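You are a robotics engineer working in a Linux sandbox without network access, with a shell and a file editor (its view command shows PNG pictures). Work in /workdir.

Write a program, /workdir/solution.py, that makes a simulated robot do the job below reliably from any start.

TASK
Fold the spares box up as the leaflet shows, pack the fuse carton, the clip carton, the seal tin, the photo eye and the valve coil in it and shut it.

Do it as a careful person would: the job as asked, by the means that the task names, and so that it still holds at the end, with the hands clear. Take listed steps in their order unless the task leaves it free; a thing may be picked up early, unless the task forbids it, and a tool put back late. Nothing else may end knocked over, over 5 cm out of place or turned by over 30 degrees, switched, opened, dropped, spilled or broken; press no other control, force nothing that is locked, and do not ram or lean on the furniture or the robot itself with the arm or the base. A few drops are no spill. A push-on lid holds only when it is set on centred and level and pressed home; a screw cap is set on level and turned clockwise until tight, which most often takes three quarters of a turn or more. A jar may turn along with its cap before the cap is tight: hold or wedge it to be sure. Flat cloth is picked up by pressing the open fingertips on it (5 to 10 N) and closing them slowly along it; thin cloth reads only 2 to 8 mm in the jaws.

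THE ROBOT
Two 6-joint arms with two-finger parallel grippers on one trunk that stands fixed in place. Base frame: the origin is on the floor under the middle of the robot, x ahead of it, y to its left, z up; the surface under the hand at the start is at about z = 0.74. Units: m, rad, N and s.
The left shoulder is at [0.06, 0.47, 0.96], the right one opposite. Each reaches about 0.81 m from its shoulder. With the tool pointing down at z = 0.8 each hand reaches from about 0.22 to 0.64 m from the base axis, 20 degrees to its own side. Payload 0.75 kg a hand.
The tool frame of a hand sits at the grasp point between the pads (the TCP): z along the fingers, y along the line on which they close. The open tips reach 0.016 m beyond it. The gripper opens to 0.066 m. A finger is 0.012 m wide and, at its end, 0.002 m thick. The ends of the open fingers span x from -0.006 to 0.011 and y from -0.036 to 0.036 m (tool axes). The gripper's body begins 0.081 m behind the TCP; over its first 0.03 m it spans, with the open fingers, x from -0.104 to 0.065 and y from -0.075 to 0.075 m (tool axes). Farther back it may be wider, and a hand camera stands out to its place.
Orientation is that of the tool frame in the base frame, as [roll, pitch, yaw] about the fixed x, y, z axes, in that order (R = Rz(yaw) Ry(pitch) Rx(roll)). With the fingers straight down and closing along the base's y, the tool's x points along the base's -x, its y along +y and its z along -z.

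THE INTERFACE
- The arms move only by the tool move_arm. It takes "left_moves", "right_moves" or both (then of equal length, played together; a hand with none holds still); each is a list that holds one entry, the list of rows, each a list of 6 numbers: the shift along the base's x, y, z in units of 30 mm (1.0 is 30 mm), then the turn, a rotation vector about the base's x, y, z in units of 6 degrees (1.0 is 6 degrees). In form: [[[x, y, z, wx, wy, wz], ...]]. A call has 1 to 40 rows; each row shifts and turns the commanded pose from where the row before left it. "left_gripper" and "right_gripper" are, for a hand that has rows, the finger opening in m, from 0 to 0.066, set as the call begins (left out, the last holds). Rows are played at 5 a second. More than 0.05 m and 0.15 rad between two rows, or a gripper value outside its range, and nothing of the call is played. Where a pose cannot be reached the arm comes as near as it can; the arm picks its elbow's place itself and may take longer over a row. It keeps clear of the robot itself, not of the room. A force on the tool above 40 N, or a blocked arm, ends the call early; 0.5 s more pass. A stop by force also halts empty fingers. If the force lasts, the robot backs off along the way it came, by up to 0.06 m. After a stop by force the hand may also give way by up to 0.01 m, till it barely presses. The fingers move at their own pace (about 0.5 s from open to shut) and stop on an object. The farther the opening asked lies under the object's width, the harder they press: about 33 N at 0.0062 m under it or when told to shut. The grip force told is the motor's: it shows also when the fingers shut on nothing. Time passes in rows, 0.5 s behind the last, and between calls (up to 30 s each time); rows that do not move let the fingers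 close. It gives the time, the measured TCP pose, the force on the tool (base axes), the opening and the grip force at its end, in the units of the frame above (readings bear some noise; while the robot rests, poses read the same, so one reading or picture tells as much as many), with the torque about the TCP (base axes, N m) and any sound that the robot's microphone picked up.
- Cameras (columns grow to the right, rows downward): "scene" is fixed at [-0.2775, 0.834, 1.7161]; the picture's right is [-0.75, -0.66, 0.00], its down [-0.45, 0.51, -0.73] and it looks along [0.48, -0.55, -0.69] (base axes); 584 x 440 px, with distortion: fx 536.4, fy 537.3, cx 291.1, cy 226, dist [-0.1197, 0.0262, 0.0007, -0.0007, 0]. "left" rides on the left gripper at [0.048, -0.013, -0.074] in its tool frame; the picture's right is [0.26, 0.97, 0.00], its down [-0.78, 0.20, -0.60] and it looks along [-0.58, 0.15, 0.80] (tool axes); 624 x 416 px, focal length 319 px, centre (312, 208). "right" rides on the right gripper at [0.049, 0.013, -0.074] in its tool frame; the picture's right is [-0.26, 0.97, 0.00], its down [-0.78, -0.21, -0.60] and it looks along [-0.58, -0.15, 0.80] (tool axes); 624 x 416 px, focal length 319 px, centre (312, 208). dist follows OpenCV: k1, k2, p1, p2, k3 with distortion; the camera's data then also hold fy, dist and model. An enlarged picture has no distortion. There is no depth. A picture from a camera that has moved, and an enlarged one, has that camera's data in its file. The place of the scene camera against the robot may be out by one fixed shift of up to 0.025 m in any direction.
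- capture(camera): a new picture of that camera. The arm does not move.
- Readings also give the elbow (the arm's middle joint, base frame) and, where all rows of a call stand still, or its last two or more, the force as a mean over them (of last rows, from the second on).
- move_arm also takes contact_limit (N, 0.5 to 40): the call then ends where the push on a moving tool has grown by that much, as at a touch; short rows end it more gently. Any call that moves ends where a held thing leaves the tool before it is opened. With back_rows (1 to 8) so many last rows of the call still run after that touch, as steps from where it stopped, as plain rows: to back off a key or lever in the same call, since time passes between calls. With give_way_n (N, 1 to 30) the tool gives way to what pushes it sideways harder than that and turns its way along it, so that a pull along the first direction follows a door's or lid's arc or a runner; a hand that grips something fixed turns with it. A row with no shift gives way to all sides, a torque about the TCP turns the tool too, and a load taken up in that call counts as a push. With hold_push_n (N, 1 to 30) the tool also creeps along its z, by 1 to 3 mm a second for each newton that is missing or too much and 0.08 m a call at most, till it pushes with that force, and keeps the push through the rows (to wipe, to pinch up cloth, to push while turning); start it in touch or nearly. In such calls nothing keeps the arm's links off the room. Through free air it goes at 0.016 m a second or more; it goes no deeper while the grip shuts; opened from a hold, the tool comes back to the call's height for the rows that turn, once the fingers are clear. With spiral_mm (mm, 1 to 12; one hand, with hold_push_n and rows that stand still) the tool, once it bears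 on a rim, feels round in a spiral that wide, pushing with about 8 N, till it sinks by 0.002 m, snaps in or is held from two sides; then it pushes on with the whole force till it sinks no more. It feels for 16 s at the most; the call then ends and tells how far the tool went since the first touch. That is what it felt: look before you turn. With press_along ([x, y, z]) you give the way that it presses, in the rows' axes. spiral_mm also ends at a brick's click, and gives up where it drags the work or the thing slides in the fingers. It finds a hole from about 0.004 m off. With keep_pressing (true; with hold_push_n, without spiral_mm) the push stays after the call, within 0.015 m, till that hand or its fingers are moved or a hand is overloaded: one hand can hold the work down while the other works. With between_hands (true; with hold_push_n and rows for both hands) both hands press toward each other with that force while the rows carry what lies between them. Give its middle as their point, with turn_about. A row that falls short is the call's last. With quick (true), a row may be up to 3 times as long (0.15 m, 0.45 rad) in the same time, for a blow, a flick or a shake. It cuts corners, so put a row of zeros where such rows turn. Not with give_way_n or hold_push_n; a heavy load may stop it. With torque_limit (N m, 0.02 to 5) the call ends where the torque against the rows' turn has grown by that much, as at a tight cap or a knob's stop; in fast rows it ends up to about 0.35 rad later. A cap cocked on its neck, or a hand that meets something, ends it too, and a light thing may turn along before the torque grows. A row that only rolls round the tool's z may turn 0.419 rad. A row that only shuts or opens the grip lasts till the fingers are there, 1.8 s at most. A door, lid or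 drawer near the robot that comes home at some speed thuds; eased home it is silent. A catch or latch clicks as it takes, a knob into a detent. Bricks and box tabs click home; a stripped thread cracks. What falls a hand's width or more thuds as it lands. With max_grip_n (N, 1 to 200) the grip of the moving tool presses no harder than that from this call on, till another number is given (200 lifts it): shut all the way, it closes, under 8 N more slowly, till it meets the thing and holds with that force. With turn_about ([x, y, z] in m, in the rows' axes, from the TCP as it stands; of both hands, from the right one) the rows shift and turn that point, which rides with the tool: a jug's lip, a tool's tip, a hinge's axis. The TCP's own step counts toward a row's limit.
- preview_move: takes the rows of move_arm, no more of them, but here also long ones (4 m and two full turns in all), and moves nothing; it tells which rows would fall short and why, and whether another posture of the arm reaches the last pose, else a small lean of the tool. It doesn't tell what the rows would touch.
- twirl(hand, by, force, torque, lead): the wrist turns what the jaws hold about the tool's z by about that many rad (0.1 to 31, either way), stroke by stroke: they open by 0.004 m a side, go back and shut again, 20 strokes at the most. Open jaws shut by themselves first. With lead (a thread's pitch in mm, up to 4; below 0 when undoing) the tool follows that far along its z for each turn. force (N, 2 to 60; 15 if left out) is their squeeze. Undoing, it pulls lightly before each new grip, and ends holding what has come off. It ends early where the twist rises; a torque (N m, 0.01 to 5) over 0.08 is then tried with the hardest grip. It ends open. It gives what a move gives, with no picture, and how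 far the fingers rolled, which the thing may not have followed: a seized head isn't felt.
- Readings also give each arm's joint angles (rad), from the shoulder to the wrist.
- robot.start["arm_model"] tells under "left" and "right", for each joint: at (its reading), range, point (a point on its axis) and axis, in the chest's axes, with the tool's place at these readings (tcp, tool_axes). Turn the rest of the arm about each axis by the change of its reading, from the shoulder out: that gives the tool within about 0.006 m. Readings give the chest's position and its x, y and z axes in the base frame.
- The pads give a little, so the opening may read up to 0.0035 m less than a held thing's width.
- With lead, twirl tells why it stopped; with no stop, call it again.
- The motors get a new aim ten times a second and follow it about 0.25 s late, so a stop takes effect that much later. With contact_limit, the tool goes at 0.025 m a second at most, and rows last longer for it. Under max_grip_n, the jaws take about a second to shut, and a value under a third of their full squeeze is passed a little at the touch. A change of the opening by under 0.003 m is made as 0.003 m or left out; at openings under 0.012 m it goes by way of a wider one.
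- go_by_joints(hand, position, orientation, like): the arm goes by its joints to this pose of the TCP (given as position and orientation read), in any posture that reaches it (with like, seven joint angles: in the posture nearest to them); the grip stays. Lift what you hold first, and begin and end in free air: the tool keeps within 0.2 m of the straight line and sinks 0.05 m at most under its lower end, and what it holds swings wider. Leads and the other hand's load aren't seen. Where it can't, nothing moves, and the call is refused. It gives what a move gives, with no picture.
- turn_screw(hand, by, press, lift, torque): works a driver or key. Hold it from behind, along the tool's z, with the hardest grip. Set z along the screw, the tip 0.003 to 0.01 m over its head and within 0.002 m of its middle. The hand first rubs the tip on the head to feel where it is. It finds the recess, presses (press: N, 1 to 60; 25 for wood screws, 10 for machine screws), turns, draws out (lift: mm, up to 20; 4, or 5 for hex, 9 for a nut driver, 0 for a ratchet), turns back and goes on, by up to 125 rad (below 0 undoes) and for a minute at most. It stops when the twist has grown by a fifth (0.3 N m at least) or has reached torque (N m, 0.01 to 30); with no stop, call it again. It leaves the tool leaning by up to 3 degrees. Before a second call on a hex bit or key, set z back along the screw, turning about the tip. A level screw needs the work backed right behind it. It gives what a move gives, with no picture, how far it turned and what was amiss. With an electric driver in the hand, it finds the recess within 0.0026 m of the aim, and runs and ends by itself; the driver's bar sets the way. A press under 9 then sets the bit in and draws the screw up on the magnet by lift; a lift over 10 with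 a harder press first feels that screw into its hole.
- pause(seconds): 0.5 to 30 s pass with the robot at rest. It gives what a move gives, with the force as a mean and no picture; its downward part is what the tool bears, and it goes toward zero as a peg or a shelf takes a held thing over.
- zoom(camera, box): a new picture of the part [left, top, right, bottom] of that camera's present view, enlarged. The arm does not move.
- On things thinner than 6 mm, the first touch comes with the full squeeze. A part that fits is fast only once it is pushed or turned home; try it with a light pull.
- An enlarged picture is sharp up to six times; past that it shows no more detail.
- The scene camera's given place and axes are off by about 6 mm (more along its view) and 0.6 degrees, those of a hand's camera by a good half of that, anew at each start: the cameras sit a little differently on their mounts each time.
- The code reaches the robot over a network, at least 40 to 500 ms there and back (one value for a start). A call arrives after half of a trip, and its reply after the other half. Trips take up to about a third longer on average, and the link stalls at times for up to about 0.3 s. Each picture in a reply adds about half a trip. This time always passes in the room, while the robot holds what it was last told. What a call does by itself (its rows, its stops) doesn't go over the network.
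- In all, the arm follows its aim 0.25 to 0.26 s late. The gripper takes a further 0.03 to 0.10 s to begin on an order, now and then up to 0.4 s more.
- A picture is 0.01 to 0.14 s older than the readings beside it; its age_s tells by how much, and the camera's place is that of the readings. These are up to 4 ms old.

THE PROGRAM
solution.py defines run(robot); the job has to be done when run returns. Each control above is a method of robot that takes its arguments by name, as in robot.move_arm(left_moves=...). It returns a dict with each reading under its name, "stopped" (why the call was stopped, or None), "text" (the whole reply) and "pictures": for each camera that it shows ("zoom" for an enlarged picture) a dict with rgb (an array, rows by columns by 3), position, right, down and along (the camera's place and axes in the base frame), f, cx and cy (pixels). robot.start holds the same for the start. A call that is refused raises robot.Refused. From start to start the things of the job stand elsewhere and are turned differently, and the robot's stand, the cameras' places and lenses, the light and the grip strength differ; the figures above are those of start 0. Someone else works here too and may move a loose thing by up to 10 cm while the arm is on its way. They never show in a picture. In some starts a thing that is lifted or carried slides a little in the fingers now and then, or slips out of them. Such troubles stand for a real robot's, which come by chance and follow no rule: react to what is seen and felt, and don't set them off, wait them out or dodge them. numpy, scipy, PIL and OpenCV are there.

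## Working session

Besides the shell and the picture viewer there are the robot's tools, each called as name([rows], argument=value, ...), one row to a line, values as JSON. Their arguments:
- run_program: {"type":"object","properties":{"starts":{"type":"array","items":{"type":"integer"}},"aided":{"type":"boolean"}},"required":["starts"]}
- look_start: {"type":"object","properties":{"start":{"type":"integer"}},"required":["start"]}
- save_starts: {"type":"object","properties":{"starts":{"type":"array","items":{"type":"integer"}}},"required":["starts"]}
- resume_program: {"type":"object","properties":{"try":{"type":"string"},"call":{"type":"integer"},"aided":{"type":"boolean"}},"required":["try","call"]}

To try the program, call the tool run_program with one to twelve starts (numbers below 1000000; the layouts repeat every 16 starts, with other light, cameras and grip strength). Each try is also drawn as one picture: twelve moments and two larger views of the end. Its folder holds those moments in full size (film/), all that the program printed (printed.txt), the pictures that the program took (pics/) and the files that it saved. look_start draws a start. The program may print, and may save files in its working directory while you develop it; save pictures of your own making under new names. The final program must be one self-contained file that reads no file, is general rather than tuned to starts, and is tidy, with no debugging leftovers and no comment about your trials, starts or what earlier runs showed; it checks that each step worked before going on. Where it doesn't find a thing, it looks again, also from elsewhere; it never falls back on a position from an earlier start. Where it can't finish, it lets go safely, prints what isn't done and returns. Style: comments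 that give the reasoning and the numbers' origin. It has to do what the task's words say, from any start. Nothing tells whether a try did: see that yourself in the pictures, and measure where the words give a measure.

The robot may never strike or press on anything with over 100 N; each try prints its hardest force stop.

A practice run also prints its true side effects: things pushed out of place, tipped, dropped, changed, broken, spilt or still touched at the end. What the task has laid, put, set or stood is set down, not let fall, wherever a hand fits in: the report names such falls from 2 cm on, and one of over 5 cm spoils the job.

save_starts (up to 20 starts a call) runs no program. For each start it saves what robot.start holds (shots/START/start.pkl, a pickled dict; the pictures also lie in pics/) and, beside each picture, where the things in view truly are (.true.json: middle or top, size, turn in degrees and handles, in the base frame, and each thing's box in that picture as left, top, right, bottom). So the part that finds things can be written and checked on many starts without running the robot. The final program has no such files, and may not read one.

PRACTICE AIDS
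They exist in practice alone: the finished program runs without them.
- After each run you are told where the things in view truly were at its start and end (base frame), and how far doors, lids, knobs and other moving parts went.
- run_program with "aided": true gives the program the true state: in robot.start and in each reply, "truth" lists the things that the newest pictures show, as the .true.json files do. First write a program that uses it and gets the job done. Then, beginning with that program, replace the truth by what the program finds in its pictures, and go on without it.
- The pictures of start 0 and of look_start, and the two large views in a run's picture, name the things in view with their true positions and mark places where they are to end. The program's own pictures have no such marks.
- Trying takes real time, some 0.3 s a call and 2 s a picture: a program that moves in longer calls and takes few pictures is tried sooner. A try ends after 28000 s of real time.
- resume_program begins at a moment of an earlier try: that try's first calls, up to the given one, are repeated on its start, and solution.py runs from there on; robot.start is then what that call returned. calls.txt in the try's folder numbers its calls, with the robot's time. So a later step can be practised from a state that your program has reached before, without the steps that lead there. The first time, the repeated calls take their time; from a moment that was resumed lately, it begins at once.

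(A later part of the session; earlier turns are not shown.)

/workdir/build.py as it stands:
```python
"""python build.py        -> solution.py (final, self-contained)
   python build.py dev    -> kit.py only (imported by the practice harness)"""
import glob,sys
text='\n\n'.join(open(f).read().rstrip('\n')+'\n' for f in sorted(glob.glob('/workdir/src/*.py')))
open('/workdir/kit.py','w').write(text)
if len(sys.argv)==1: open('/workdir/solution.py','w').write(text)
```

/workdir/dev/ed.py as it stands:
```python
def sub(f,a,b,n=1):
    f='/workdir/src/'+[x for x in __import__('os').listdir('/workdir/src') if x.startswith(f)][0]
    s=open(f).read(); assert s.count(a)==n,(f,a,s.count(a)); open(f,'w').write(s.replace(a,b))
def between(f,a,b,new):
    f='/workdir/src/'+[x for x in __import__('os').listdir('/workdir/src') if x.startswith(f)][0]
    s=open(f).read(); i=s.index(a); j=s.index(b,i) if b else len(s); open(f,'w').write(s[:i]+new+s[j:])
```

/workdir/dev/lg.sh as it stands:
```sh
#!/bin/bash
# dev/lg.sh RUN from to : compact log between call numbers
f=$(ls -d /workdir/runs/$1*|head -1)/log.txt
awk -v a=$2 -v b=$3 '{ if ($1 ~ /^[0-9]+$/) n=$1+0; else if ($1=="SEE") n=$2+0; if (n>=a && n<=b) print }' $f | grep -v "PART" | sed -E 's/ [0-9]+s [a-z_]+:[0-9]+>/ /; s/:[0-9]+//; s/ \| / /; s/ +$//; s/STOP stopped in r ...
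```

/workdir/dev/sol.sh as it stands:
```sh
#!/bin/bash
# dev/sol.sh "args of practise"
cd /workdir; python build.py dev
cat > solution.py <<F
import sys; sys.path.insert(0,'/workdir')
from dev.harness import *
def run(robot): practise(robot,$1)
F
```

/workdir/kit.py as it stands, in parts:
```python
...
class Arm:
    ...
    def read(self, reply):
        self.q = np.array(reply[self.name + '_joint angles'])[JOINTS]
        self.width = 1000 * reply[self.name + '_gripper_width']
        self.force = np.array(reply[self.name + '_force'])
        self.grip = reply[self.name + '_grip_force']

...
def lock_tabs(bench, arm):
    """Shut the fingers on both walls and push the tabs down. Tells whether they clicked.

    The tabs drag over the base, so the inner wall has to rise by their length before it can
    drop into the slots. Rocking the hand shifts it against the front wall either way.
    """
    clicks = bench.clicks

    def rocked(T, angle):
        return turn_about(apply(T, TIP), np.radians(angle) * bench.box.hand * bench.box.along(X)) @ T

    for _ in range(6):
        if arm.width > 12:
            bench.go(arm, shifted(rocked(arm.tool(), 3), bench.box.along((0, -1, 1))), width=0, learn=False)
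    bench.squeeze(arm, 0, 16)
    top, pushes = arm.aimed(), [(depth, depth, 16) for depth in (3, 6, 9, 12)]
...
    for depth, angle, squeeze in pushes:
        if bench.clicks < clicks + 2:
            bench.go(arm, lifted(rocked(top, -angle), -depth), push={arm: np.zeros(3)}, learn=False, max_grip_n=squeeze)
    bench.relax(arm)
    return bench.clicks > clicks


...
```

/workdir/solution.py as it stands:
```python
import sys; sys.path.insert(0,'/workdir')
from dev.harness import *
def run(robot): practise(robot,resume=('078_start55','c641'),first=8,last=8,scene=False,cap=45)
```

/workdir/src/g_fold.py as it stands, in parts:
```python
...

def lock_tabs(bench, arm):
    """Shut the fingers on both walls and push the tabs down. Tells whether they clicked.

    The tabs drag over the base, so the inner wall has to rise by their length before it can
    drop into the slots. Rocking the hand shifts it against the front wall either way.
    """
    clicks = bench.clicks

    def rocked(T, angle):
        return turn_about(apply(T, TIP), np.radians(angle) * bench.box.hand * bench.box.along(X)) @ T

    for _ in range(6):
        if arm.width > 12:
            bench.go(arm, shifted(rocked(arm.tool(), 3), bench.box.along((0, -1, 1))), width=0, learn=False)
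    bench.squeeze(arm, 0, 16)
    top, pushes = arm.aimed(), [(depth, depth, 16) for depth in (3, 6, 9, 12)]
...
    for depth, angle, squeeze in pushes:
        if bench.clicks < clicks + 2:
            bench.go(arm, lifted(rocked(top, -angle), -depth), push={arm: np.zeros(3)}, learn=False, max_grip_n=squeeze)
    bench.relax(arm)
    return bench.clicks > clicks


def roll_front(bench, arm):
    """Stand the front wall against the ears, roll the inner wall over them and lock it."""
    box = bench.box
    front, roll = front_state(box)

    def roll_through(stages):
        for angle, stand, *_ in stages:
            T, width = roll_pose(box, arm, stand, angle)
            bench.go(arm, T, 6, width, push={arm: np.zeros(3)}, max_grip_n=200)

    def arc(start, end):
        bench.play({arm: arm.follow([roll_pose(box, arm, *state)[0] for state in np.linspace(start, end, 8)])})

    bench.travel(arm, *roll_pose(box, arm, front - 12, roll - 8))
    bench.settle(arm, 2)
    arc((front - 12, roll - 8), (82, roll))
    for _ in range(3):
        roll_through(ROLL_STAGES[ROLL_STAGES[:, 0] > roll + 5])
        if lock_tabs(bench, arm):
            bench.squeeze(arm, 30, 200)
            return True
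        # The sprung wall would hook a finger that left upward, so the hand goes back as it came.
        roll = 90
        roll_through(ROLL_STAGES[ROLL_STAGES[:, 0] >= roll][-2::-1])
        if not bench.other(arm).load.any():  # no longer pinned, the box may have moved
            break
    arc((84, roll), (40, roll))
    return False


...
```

resume_program(try="078_start55", call=641, aided=true)

```text
start 55: the program ran to its end; ended at 1216 s after 62 calls; force stops 0; side effects: kit carton is still touched; picture: runs/081_start55/film.png
truly, at the start (base frame, m): spares box middle [0.433, -0.065, 0.741], turned 9.0 degrees; fuse carton middle [0.679, -0.224, 0.75], turned 23.0 degrees; spares box inside top [0.432, -0.063, 0.743], turned 9.0 degrees; clip carton middle [0.382, 0.374, 0.75], turned -86.0 degrees; seal tin middle [0.428, -0.314, 0.749], turned -85.0 degrees; photo eye middle [0.288, -0.346, 0.75], turned -147.0 degrees; valve coil middle [0.285, 0.306, 0.751], turned 171.0 degrees; spares box left front ear middle [0.328, -0.19, 0.741], turned to -0.0 degrees (shut 90.0, open 0.0); spares box front wall middle [0.45, -0.172, 0.741], turned to -0.0 degrees (shut 90.0, open 0.0); spares box wall top middle [0.455, -0.201, 0.741], turned to -0.0 degrees (shut 90.0, open 0.0); spares box inner wall middle [0.459, -0.23, 0.741], turned to -0.0 degrees (shut 90.0, open 0.0); spares box left side middle [0.311, -0.084, 0.741], turned to 0.0 degrees (shut 90.0, open 0.0); spares box left lid wing middle [0.287, 0.129, 0.741], turned to 0.0 degrees (shut 90.0, open 0.0); spares box left back ear middle [0.294, 0.022, 0.741], turned to 0.0 degrees (shut 90.0, open 0.0); spares box right front ear middle [0.571, -0.151, 0.741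], turned to -0.0 degrees (shut 90.0, open 0.0); spares box lid middle [0.399, 0.144, 0.741], turned to 0.0 degrees (shut 90.0, open 0.0)
truly, at the end (base frame, m): spares box middle [0.368, -0.013, 0.741], turned 5.0 degrees; fuse carton middle [0.679, -0.224, 0.75], turned 23.0 degrees; spares box inside top [0.368, -0.011, 0.743], turned 5.0 degrees; clip carton middle [0.401, 0.431, 0.75], turned -150.0 degrees; seal tin middle [0.4, -0.37, 0.749], turned -99.0 degrees; photo eye middle [0.288, -0.346, 0.75], turned -147.0 degrees; valve coil middle [0.482, 0.429, 0.751], turned -151.0 degrees; spares box wall top middle [0.378, -0.126, 0.787], turned to 40.8 degrees (shut 90.0, open 0.0); spares box inner wall middle [0.376, -0.102, 0.8], turned to 65.5 degrees (shut 90.0, open 0.0); spares box back wall middle [0.359, 0.095, 0.742], turned to 0.0 degrees (shut 90.0, open 0.0); spares box front wall middle [0.377, -0.11, 0.763], turned to 52.1 degrees (shut 90.0, open 0.0); spares box left back ear middle [0.293, 0.06, 0.769], turned to 88.7 degrees (shut 90.0, open 0.0); spares box right back ear middle [0.43, 0.072, 0.769], turned to 88.1 degrees (shut 90.0, open 0.0); spares box left front ear middle [0.307, -0.098, 0.769], turned to 87.9 degrees (shut 90.0, open 0.0); spares box right front ear middle [0.443, -0.086, 0.769], turned to 87.7 degrees (shut 90.0, open 0.0); spares box left side middle [0.271, -0.021, 0.768], turned to 87.6 degrees (shut 90.0, open 0.0)
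truly, parts that move: spares box left front ear turns from 90 (shut) to 0 (open) degrees: -0 at the start, -0 to 91.1 on the way, 87.9 at the end; spares box front wall turns from 90 (shut) to 0 (open) degrees: -0 at the start, -0 to 90.5 on the way, 52.1 at the end; spares box wall top turns from 90 (shut) to 0 (open) degrees: -0 at the start, -0 to 70 on the way, 40.8 at the end; spares box inner wall turns from 90 (shut) to 0 (open) degrees: -0 at the start, -0 to 113.9 on the way, 65.5 at the end; spares box left side turns from 90 (shut) to 0 (open) degrees: 0 at the start, 0 to 88.4 on the way, 87.6 at the end; spares box left lid wing turns from 90 (shut) to 0 (open) degrees: 0 at the start, 0 to 0 on the way, 0 at the end; spares box left back ear turns from 90 (shut) to 0 (open) degrees: 0 at the start, 0 to 88.8 on the way, 88.7 at the end; spares box right front ear turns from 90 (shut) to 0 (open) degrees: -0 at the start, -0 to 92.1 on the way, 87.7 at the end
CRASH 8 raise and lock the front wall ^^^^^^^^^^^^
  File "/workdir/kit.py", line 470, in play
    stopped = self.order(orders, grip or {}, options)
  File "/workdir/kit.py", line 446, in order
    stopped = self.send(poses, grip, options)
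  File "/workdir/dev/harness.py", line 97, in send
    r=_send(b,*a)
  File "/workdir/kit.py", line 432, in send
    stopped = self.note(self.robot.move_arm(**moves, **widths, **options))['stopped']
                        ~~~~~~~~~~~~~~~~~~~^^^^^^^^^^^^^^^^^^^^^^^^^^^^^^
  File "/workdir/dev/harness.py", line 12, in g
    if S['n']>S.get('cap',1e9): S['cap']=1e9; raise RuntimeError('call cap')
                                              ^^^^^^^^^^^^^^^^^^^^^^^^^^^^^^
RuntimeError: call cap

real 148 s calls  total 702
```

```bash
cd /workdir && dev/lg.sh 081_start55 642 760 150 | grep -v "^[0-9]* travel" | grep -vE "roll_through" | head -40
```

```text
643 roll_front r [-2,-91,67,-2,-122,29] e2.6 w49/0 F[0,0,-4]
644 roll_front r [-1,-93,67,0,-125,30] e1.5 w49/0 F[4,3,-4]
645 arc r [2,-45,54,2,-91,38] e3.1 w49/0 F[-5,-5,1] fw=76 wt=44 iw=67
650 lock_tabs r [2,-71,19,2,-80,20] e2.9 w9/23 F[7,4,1] wt=66 iw=114 nfe=90 ffe=90 B=(365,-16,741,4,0)
651 lock_tabs r [2,-71,19,2,-81,20] e3.2 w9/16 F[4,2,-3]
652 lock_tabs r [2,-71,19,2,-81,21] e2.9 w11/16 F[-3,-10,4] wt=69 iw=111 B=(364,-16,741,4,0)
653 lock_tabs r [2,-71,18,2,-83,21] e5.3 w12/17 F[-5,-12,10] B=(365,-16,741,4,0)
654 lock_tabs r [2,-71,17,2,-85,21] e8.0 w15/16 F[-8,-15,14] wt=70 iw=110
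655 lock_tabs r [2,-71,16,3,-87,21] e10.9 w17/17 F[-9,-16,19]
656 lock_tabs r [3,-71,17,3,-85,21] e12.7 w15/26 F[-3,-8,17] B=(365,-15,741,4,0)
657 lock_tabs r [4,-70,17,4,-84,21] e15.7 w14/26 F[-12,-19,26]
658 relax r [3,-70,17,3,-84,21] e0.6 w14/26 F[6,5,1] wt=69 iw=111
669 lock_tabs r [-1,-70,19,0,-79,20] e2.7 w9/25 F[3,3,-4] fw=90 iw=114 B=(366,-14,741,4,0)
670 lock_tabs r [-1,-70,19,-1,-79,20] e2.2 w9/16 F[6,5,0]
671 lock_tabs r [0,-70,18,0,-81,20] e2.5 w11/16 F[-6,-11,8] wt=68 iw=112
672 lock_tabs r [1,-70,18,1,-83,21] e5.5 w13/17 F[-8,-15,12] wt=69 iw=111
673 lock_tabs r [0,-69,17,0,-83,21] e7.5 w15/16 F[-9,-14,15]
674 lock_tabs r [0,-69,16,0,-85,21] e10.1 w17/17 F[-8,-14,19] wt=70 iw=110
675 lock_tabs r [2,-69,16,2,-83,20] e11.2 w15/27 F[-4,-9,17] B=(367,-13,741,4,0)
676 lock_tabs r [2,-69,16,2,-83,20] e14.7 w15/26 F[-8,-12,28]
677 relax r [2,-69,16,2,-83,21] e0.4 w15/26 F[-3,-5,2] fs=88
688 lock_tabs r [-1,-69,19,-1,-78,20] e2.7 w9/25 F[4,5,-3] fw=90 wt=67 iw=113 B=(367,-13,741,5,0)
689 lock_tabs r [-1,-69,18,-1,-78,20] e3.1 w10/16 F[3,3,-3]
690 lock_tabs r [0,-69,18,0,-80,20] e3.1 w11/17 F[-6,-11,8] wt=69 iw=111
691 lock_tabs r [-1,-69,17,0,-81,20] e4.9 w13/17 F[-9,-14,14] wt=70 iw=110
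692 lock_tabs r [0,-69,16,0,-83,20] e7.6 w15/18 F[-10,-17,17]
693 lock_tabs r [0,-68,14,0,-85,20] e9.9 w18/17 F[-12,-18,22] B=(368,-13,741,5,0)
694 lock_tabs r [1,-68,15,1,-83,20] e11.4 w15/26 F[-5,-9,19]
695 lock_tabs r [1,-68,16,2,-82,20] e14.3 w15/26 F[-10,-18,32]
696 relax r [1,-68,16,1,-82,20] e0.9 w15/26 F[-4,-8,2] B=(368,-12,742,5,0)
702 arc r [-2,-97,74,-2,-130,35] e2.5 w52/0 F[4,2,-5] fw=52
```

```bash
cd /workdir && cat > /tmp/e11.py <<'EOF'
import sys; sys.path.insert(0,'/workdir/dev')
from ed import *
sub('g',"""    if arm.width < 11:  # the walls have met, so the tabs are over their slots and may just be stiff
        pushes += [(14, 9, 33), (17, 9, 33)]
""","""    if arm.width < 11:  # the tabs may have passed their slots; under a light hand they spring back into them
        pushes += [(5, 14, 6), (7, 14, 3), (10, 14, 6), (13, 12, 16)]
""")
EOF
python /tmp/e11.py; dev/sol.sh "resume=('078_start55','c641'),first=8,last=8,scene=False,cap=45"
```

```text
(no output)
```

resume_program(try="078_start55", call=641, aided=true)

```text
start 55: the program ran to its end; ended at 1194 s after 47 calls; force stops 0; side effects: kit carton is still touched; kit carton front is still touched; kit carton inner is still touched; picture: runs/082_start55/film.png
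truly, at the start (base frame, m): spares box middle [0.433, -0.065, 0.741], turned 9.0 degrees; fuse carton middle [0.679, -0.224, 0.75], turned 23.0 degrees; spares box inside top [0.432, -0.063, 0.743], turned 9.0 degrees; clip carton middle [0.382, 0.374, 0.75], turned -86.0 degrees; seal tin middle [0.428, -0.314, 0.749], turned -85.0 degrees; photo eye middle [0.288, -0.346, 0.75], turned -147.0 degrees; valve coil middle [0.285, 0.306, 0.751], turned 171.0 degrees; spares box left front ear middle [0.328, -0.19, 0.741], turned to -0.0 degrees (shut 90.0, open 0.0); spares box front wall middle [0.45, -0.172, 0.741], turned to -0.0 degrees (shut 90.0, open 0.0); spares box wall top middle [0.455, -0.201, 0.741], turned to -0.0 degrees (shut 90.0, open 0.0); spares box inner wall middle [0.459, -0.23, 0.741], turned to -0.0 degrees (shut 90.0, open 0.0); spares box left side middle [0.311, -0.084, 0.741], turned to 0.0 degrees (shut 90.0, open 0.0); spares box left lid wing middle [0.287, 0.129, 0.741], turned to 0.0 degrees (shut 90.0, open 0.0); spares box left back ear middle [0.294, 0.022, 0.741], turned to 0.0 degrees (shut 90.0, open 0.0); spares box right front ear middle [0.571, -0.151, 0.741], turned to -0.0 degrees (shut 90.0, open 0.0); spares box lid middle [0.399, 0.144, 0.741], turned to 0.0 degrees (shut 90.0, open 0.0)
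truly, at the end (base frame, m): spares box middle [0.368, -0.013, 0.741], turned 5.0 degrees; fuse carton middle [0.679, -0.224, 0.75], turned 23.0 degrees; spares box inside top [0.368, -0.012, 0.743], turned 5.0 degrees; clip carton middle [0.401, 0.431, 0.75], turned -150.0 degrees; seal tin middle [0.4, -0.37, 0.749], turned -99.0 degrees; photo eye middle [0.288, -0.346, 0.75], turned -147.0 degrees; valve coil middle [0.482, 0.429, 0.751], turned -151.0 degrees; spares box inner wall middle [0.374, -0.088, 0.771], turned to 109.0 degrees (shut 90.0, open 0.0); spares box front wall middle [0.375, -0.094, 0.768], turned to 90.5 degrees (shut 90.0, open 0.0); spares box wall top middle [0.374, -0.091, 0.796], turned to 71.1 degrees (shut 90.0, open 0.0); spares box back wall middle [0.358, 0.095, 0.741], turned to 0.0 degrees (shut 90.0, open 0.0); spares box right front ear middle [0.442, -0.085, 0.769], turned to 90.0 degrees (shut 90.0, open 0.0); spares box left back ear middle [0.293, 0.059, 0.769], turned to 88.7 degrees (shut 90.0, open 0.0); spares box right back ear middle [0.429, 0.071, 0.769], turned to 88.1 degrees (shut 90.0, open 0.0); spares box right side middle [0.465, -0.005, 0.768], turned to 88.4 degrees (shut 90.0, open 0.0); spares box left side middle [0.271, -0.022, 0.768], turned to 88.4 degrees (shut 90.0, open 0.0)
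truly, parts that move: spares box left front ear turns from 90 (shut) to 0 (open) degrees: -0 at the start, -0 to 91.3 on the way, 90 at the end; spares box front wall turns from 90 (shut) to 0 (open) degrees: -0 at the start, -0 to 90.5 on the way, 90.5 at the end; spares box wall top turns from 90 (shut) to 0 (open) degrees: -0 at the start, -0 to 71.2 on the way, 71.1 at the end; spares box inner wall turns from 90 (shut) to 0 (open) degrees: -0 at the start, -0 to 114.7 on the way, 109 at the end; spares box left side turns from 90 (shut) to 0 (open) degrees: 0 at the start, 0 to 88.4 on the way, 88.4 at the end; spares box left lid wing turns from 90 (shut) to 0 (open) degrees: 0 at the start, 0 to 0 on the way, 0 at the end; spares box left back ear turns from 90 (shut) to 0 (open) degrees: 0 at the start, 0 to 88.8 on the way, 88.7 at the end; spares box right front ear turns from 90 (shut) to 0 (open) degrees: -0 at the start, -0 to 91.6 on the way, 90 at the end
CRASH 8 raise and lock the front wall ^^^^^^^^^^^^
  File "/workdir/kit.py", line 470, in play
    stopped = self.order(orders, grip or {}, options)
  File "/workdir/kit.py", line 446, in order
    stopped = self.send(poses, grip, options)
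  File "/workdir/dev/harness.py", line 97, in send
    r=_send(b,*a)
  File "/workdir/kit.py", line 432, in send
    stopped = self.note(self.robot.move_arm(**moves, **widths, **options))['stopped']
                        ~~~~~~~~~~~~~~~~~~~^^^^^^^^^^^^^^^^^^^^^^^^^^^^^^
  File "/workdir/dev/harness.py", line 12, in g
    if S['n']>S.get('cap',1e9): S['cap']=1e9; raise RuntimeError('call cap')
                                              ^^^^^^^^^^^^^^^^^^^^^^^^^^^^^^
RuntimeError: call cap

real 111 s calls  total 687
```

```bash
cd /workdir && dev/lg.sh 082_start55 642 760 150 | grep -v "^[0-9]* travel" | grep -vE "roll_through" | head -40
```

```text
643 roll_front r [-3,-92,67,-3,-123,29] e2.9 w49/0 F[4,2,-4]
644 roll_front r [1,-91,67,1,-123,30] e1.2 w49/0 F[0,0,-4]
645 arc r [3,-45,53,3,-92,38] e3.8 w49/1 F[-5,-4,2] fw=76 wt=44 iw=67
656 lock_tabs r [5,-71,25,5,-80,26] e3.9 w9/26 F[3,1,-3] wt=65 iw=115 nfe=90 ffe=90 B=(365,-16,741,4,0)
657 lock_tabs r [5,-71,25,5,-80,26] e3.6 w9/16 F[3,2,-5] B=(365,-16,742,4,0)
658 lock_tabs r [5,-71,25,5,-81,27] e4.0 w10/16 F[-6,-12,2] wt=68 iw=112 bw=1 B=(365,-16,742,4,1)
659 lock_tabs r [7,-70,23,7,-82,26] e5.5 w12/17 F[-7,-13,4] wt=69 iw=111 bw=0 B=(366,-15,742,4,0)
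660 lock_tabs r [9,-70,23,9,-83,26] e8.6 w14/16 F[-5,-11,8] wt=70 iw=110 B=(367,-15,741,4,0)
661 lock_tabs r [9,-69,22,9,-83,26] e11.0 w15/16 F[-6,-13,10] B=(367,-14,741,5,0)
662 lock_tabs r [9,-69,21,9,-85,26] e7.0 w17/7 F[-6,-13,1]
663 lock_tabs r [9,-68,17,9,-86,23] e6.8 w19/3 F[3,-1,4] wt=71 iw=108
664 lock_tabs r [9,-69,17,9,-86,23] e8.1 w18/5 F[-5,-13,2]
665 lock_tabs r [9,-69,19,9,-85,24] e9.9 w16/14 F[3,-1,7] iw=109
666 relax r [10,-69,19,10,-84,24] e0.4 w16/14 F[-5,-8,0] B=(367,-14,742,5,0)
677 lock_tabs r [0,-70,20,0,-79,21] e2.5 w9/26 F[7,7,-2] fw=90 wt=66 iw=114 B=(368,-14,741,5,0)
678 lock_tabs r [0,-69,21,0,-78,22] e1.6 w9/16 F[5,7,-3] B=(367,-14,741,5,0)
679 lock_tabs r [-1,-69,20,0,-80,22] e2.6 w11/17 F[-6,-10,6] wt=69 iw=111
680 lock_tabs r [0,-69,19,1,-82,22] e5.5 w13/16 F[-7,-13,12]
681 lock_tabs r [0,-69,18,0,-83,22] e7.5 w15/16 F[-3,-6,18] wt=70 iw=110
682 lock_tabs r [0,-69,17,0,-84,22] e10.2 w17/16 F[-10,-17,20] B=(368,-13,741,5,0)
683 lock_tabs r [1,-68,14,1,-87,21] e5.5 w20/6 F[-8,-14,7]
684 lock_tabs r [2,-68,10,2,-88,18] e6.5 w22/4 F[0,0,6] wt=71 iw=108
685 lock_tabs r [2,-67,10,2,-87,17] e6.3 w22/5 F[-3,-6,7]
686 lock_tabs r [2,-69,10,2,-86,16] e7.1 w18/14 F[0,-2,7] iw=109
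687 relax r [2,-70,10,2,-86,16] e0.8 w18/16 F[-2,-3,4]
```

```bash
cd /workdir && cat > /tmp/e12.py <<'EOF'
import sys; sys.path.insert(0,'/workdir/dev')
from ed import *
old=open('/workdir/dev/src_078/g_fold.py').read()
between('g',"def lock_tabs","def roll_front",old[old.index("def lock_tabs"):old.index("def roll_front")])
EOF
python /tmp/e12.py; diff dev/src_078/g_fold.py src/g_fold.py; grep -E "CKPT 8 " runs/078_start55/log.txt; dev/lg.sh 078_start55 440 506 150 | grep -E "SEE|STOP|SILENT"; ls runs/078_start55/c4*.ckpt
```

```text
342a343,344
>         if not bench.other(arm).load.any():  # no longer pinned, the box may have moved
>             break
CKPT 8 call 407
  SEE 444 ok [372.  -15.4  -1.6] err [ 0.6 -0.2 -0.1] front wall 0(0) wall top 3(-0) inner wall 5(11)
  SEE 461 ok [371.7 -15.1  -1.5] err [ 0.6 -0.2  0.2] front wall 48(50) wall top 9(1) inner wall 8(13) near front ear 86(90)
  SEE 482 ok [371.4 -14.5  -1.6] err [ 0.1  0.2 -0.3] front wall 51(52) wall top 43(58) inner wall 40(20) near front ear 86(89)
490 roll_through r [2,-55,24,2,-83,27] e3.0 w28/4 F[1,3,3] wt=98 iw=51 nfe=92 ffe=92  STOP 3 (right hand): the held thing left the tool; the comma
494 roll_through r [3,-61,25,3,-82,29] e8.2 w22/21 F[3,3,2] wt=97 iw=61 bw=1 B=(374,-13,743,-1,1)  STOP 2 (right hand): the held thing left the tool; 
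495 roll_through l [3,49,4] e3.6 w0/20 F[1,-1,0] wt=96  STOP 1 (right hand): the held thing left the tool; the comma
runs/078_start55/c407.ckpt
runs/078_start55/c416.ckpt
runs/078_start55/c444.ckpt
runs/078_start55/c461.ckpt
runs/078_start55/c482.ckpt
```

```bash
cd /workdir && ls && cat dev/sol.sh && wc -l src/*.py
```

```text
__pycache__
build.py
dev
kit.py
lib
pics
runs
shots
solution.py
src
start0
#!/bin/bash
# dev/sol.sh "args of practise"
cd /workdir; python build.py dev
cat > solution.py <<F
import sys; sys.path.insert(0,'/workdir')
from dev.harness import *
def run(robot): practise(robot,$1)
F
   130 src/a_geometry.py
    51 src/b_hand.py
   323 src/c_arm.py
   126 src/d_box.py
   418 src/e_sight.py
   340 src/f_bench.py
   376 src/g_fold.py
   312 src/h_pack.py
   152 src/i_lid.py
    30 src/j_run.py
  2258 total
```

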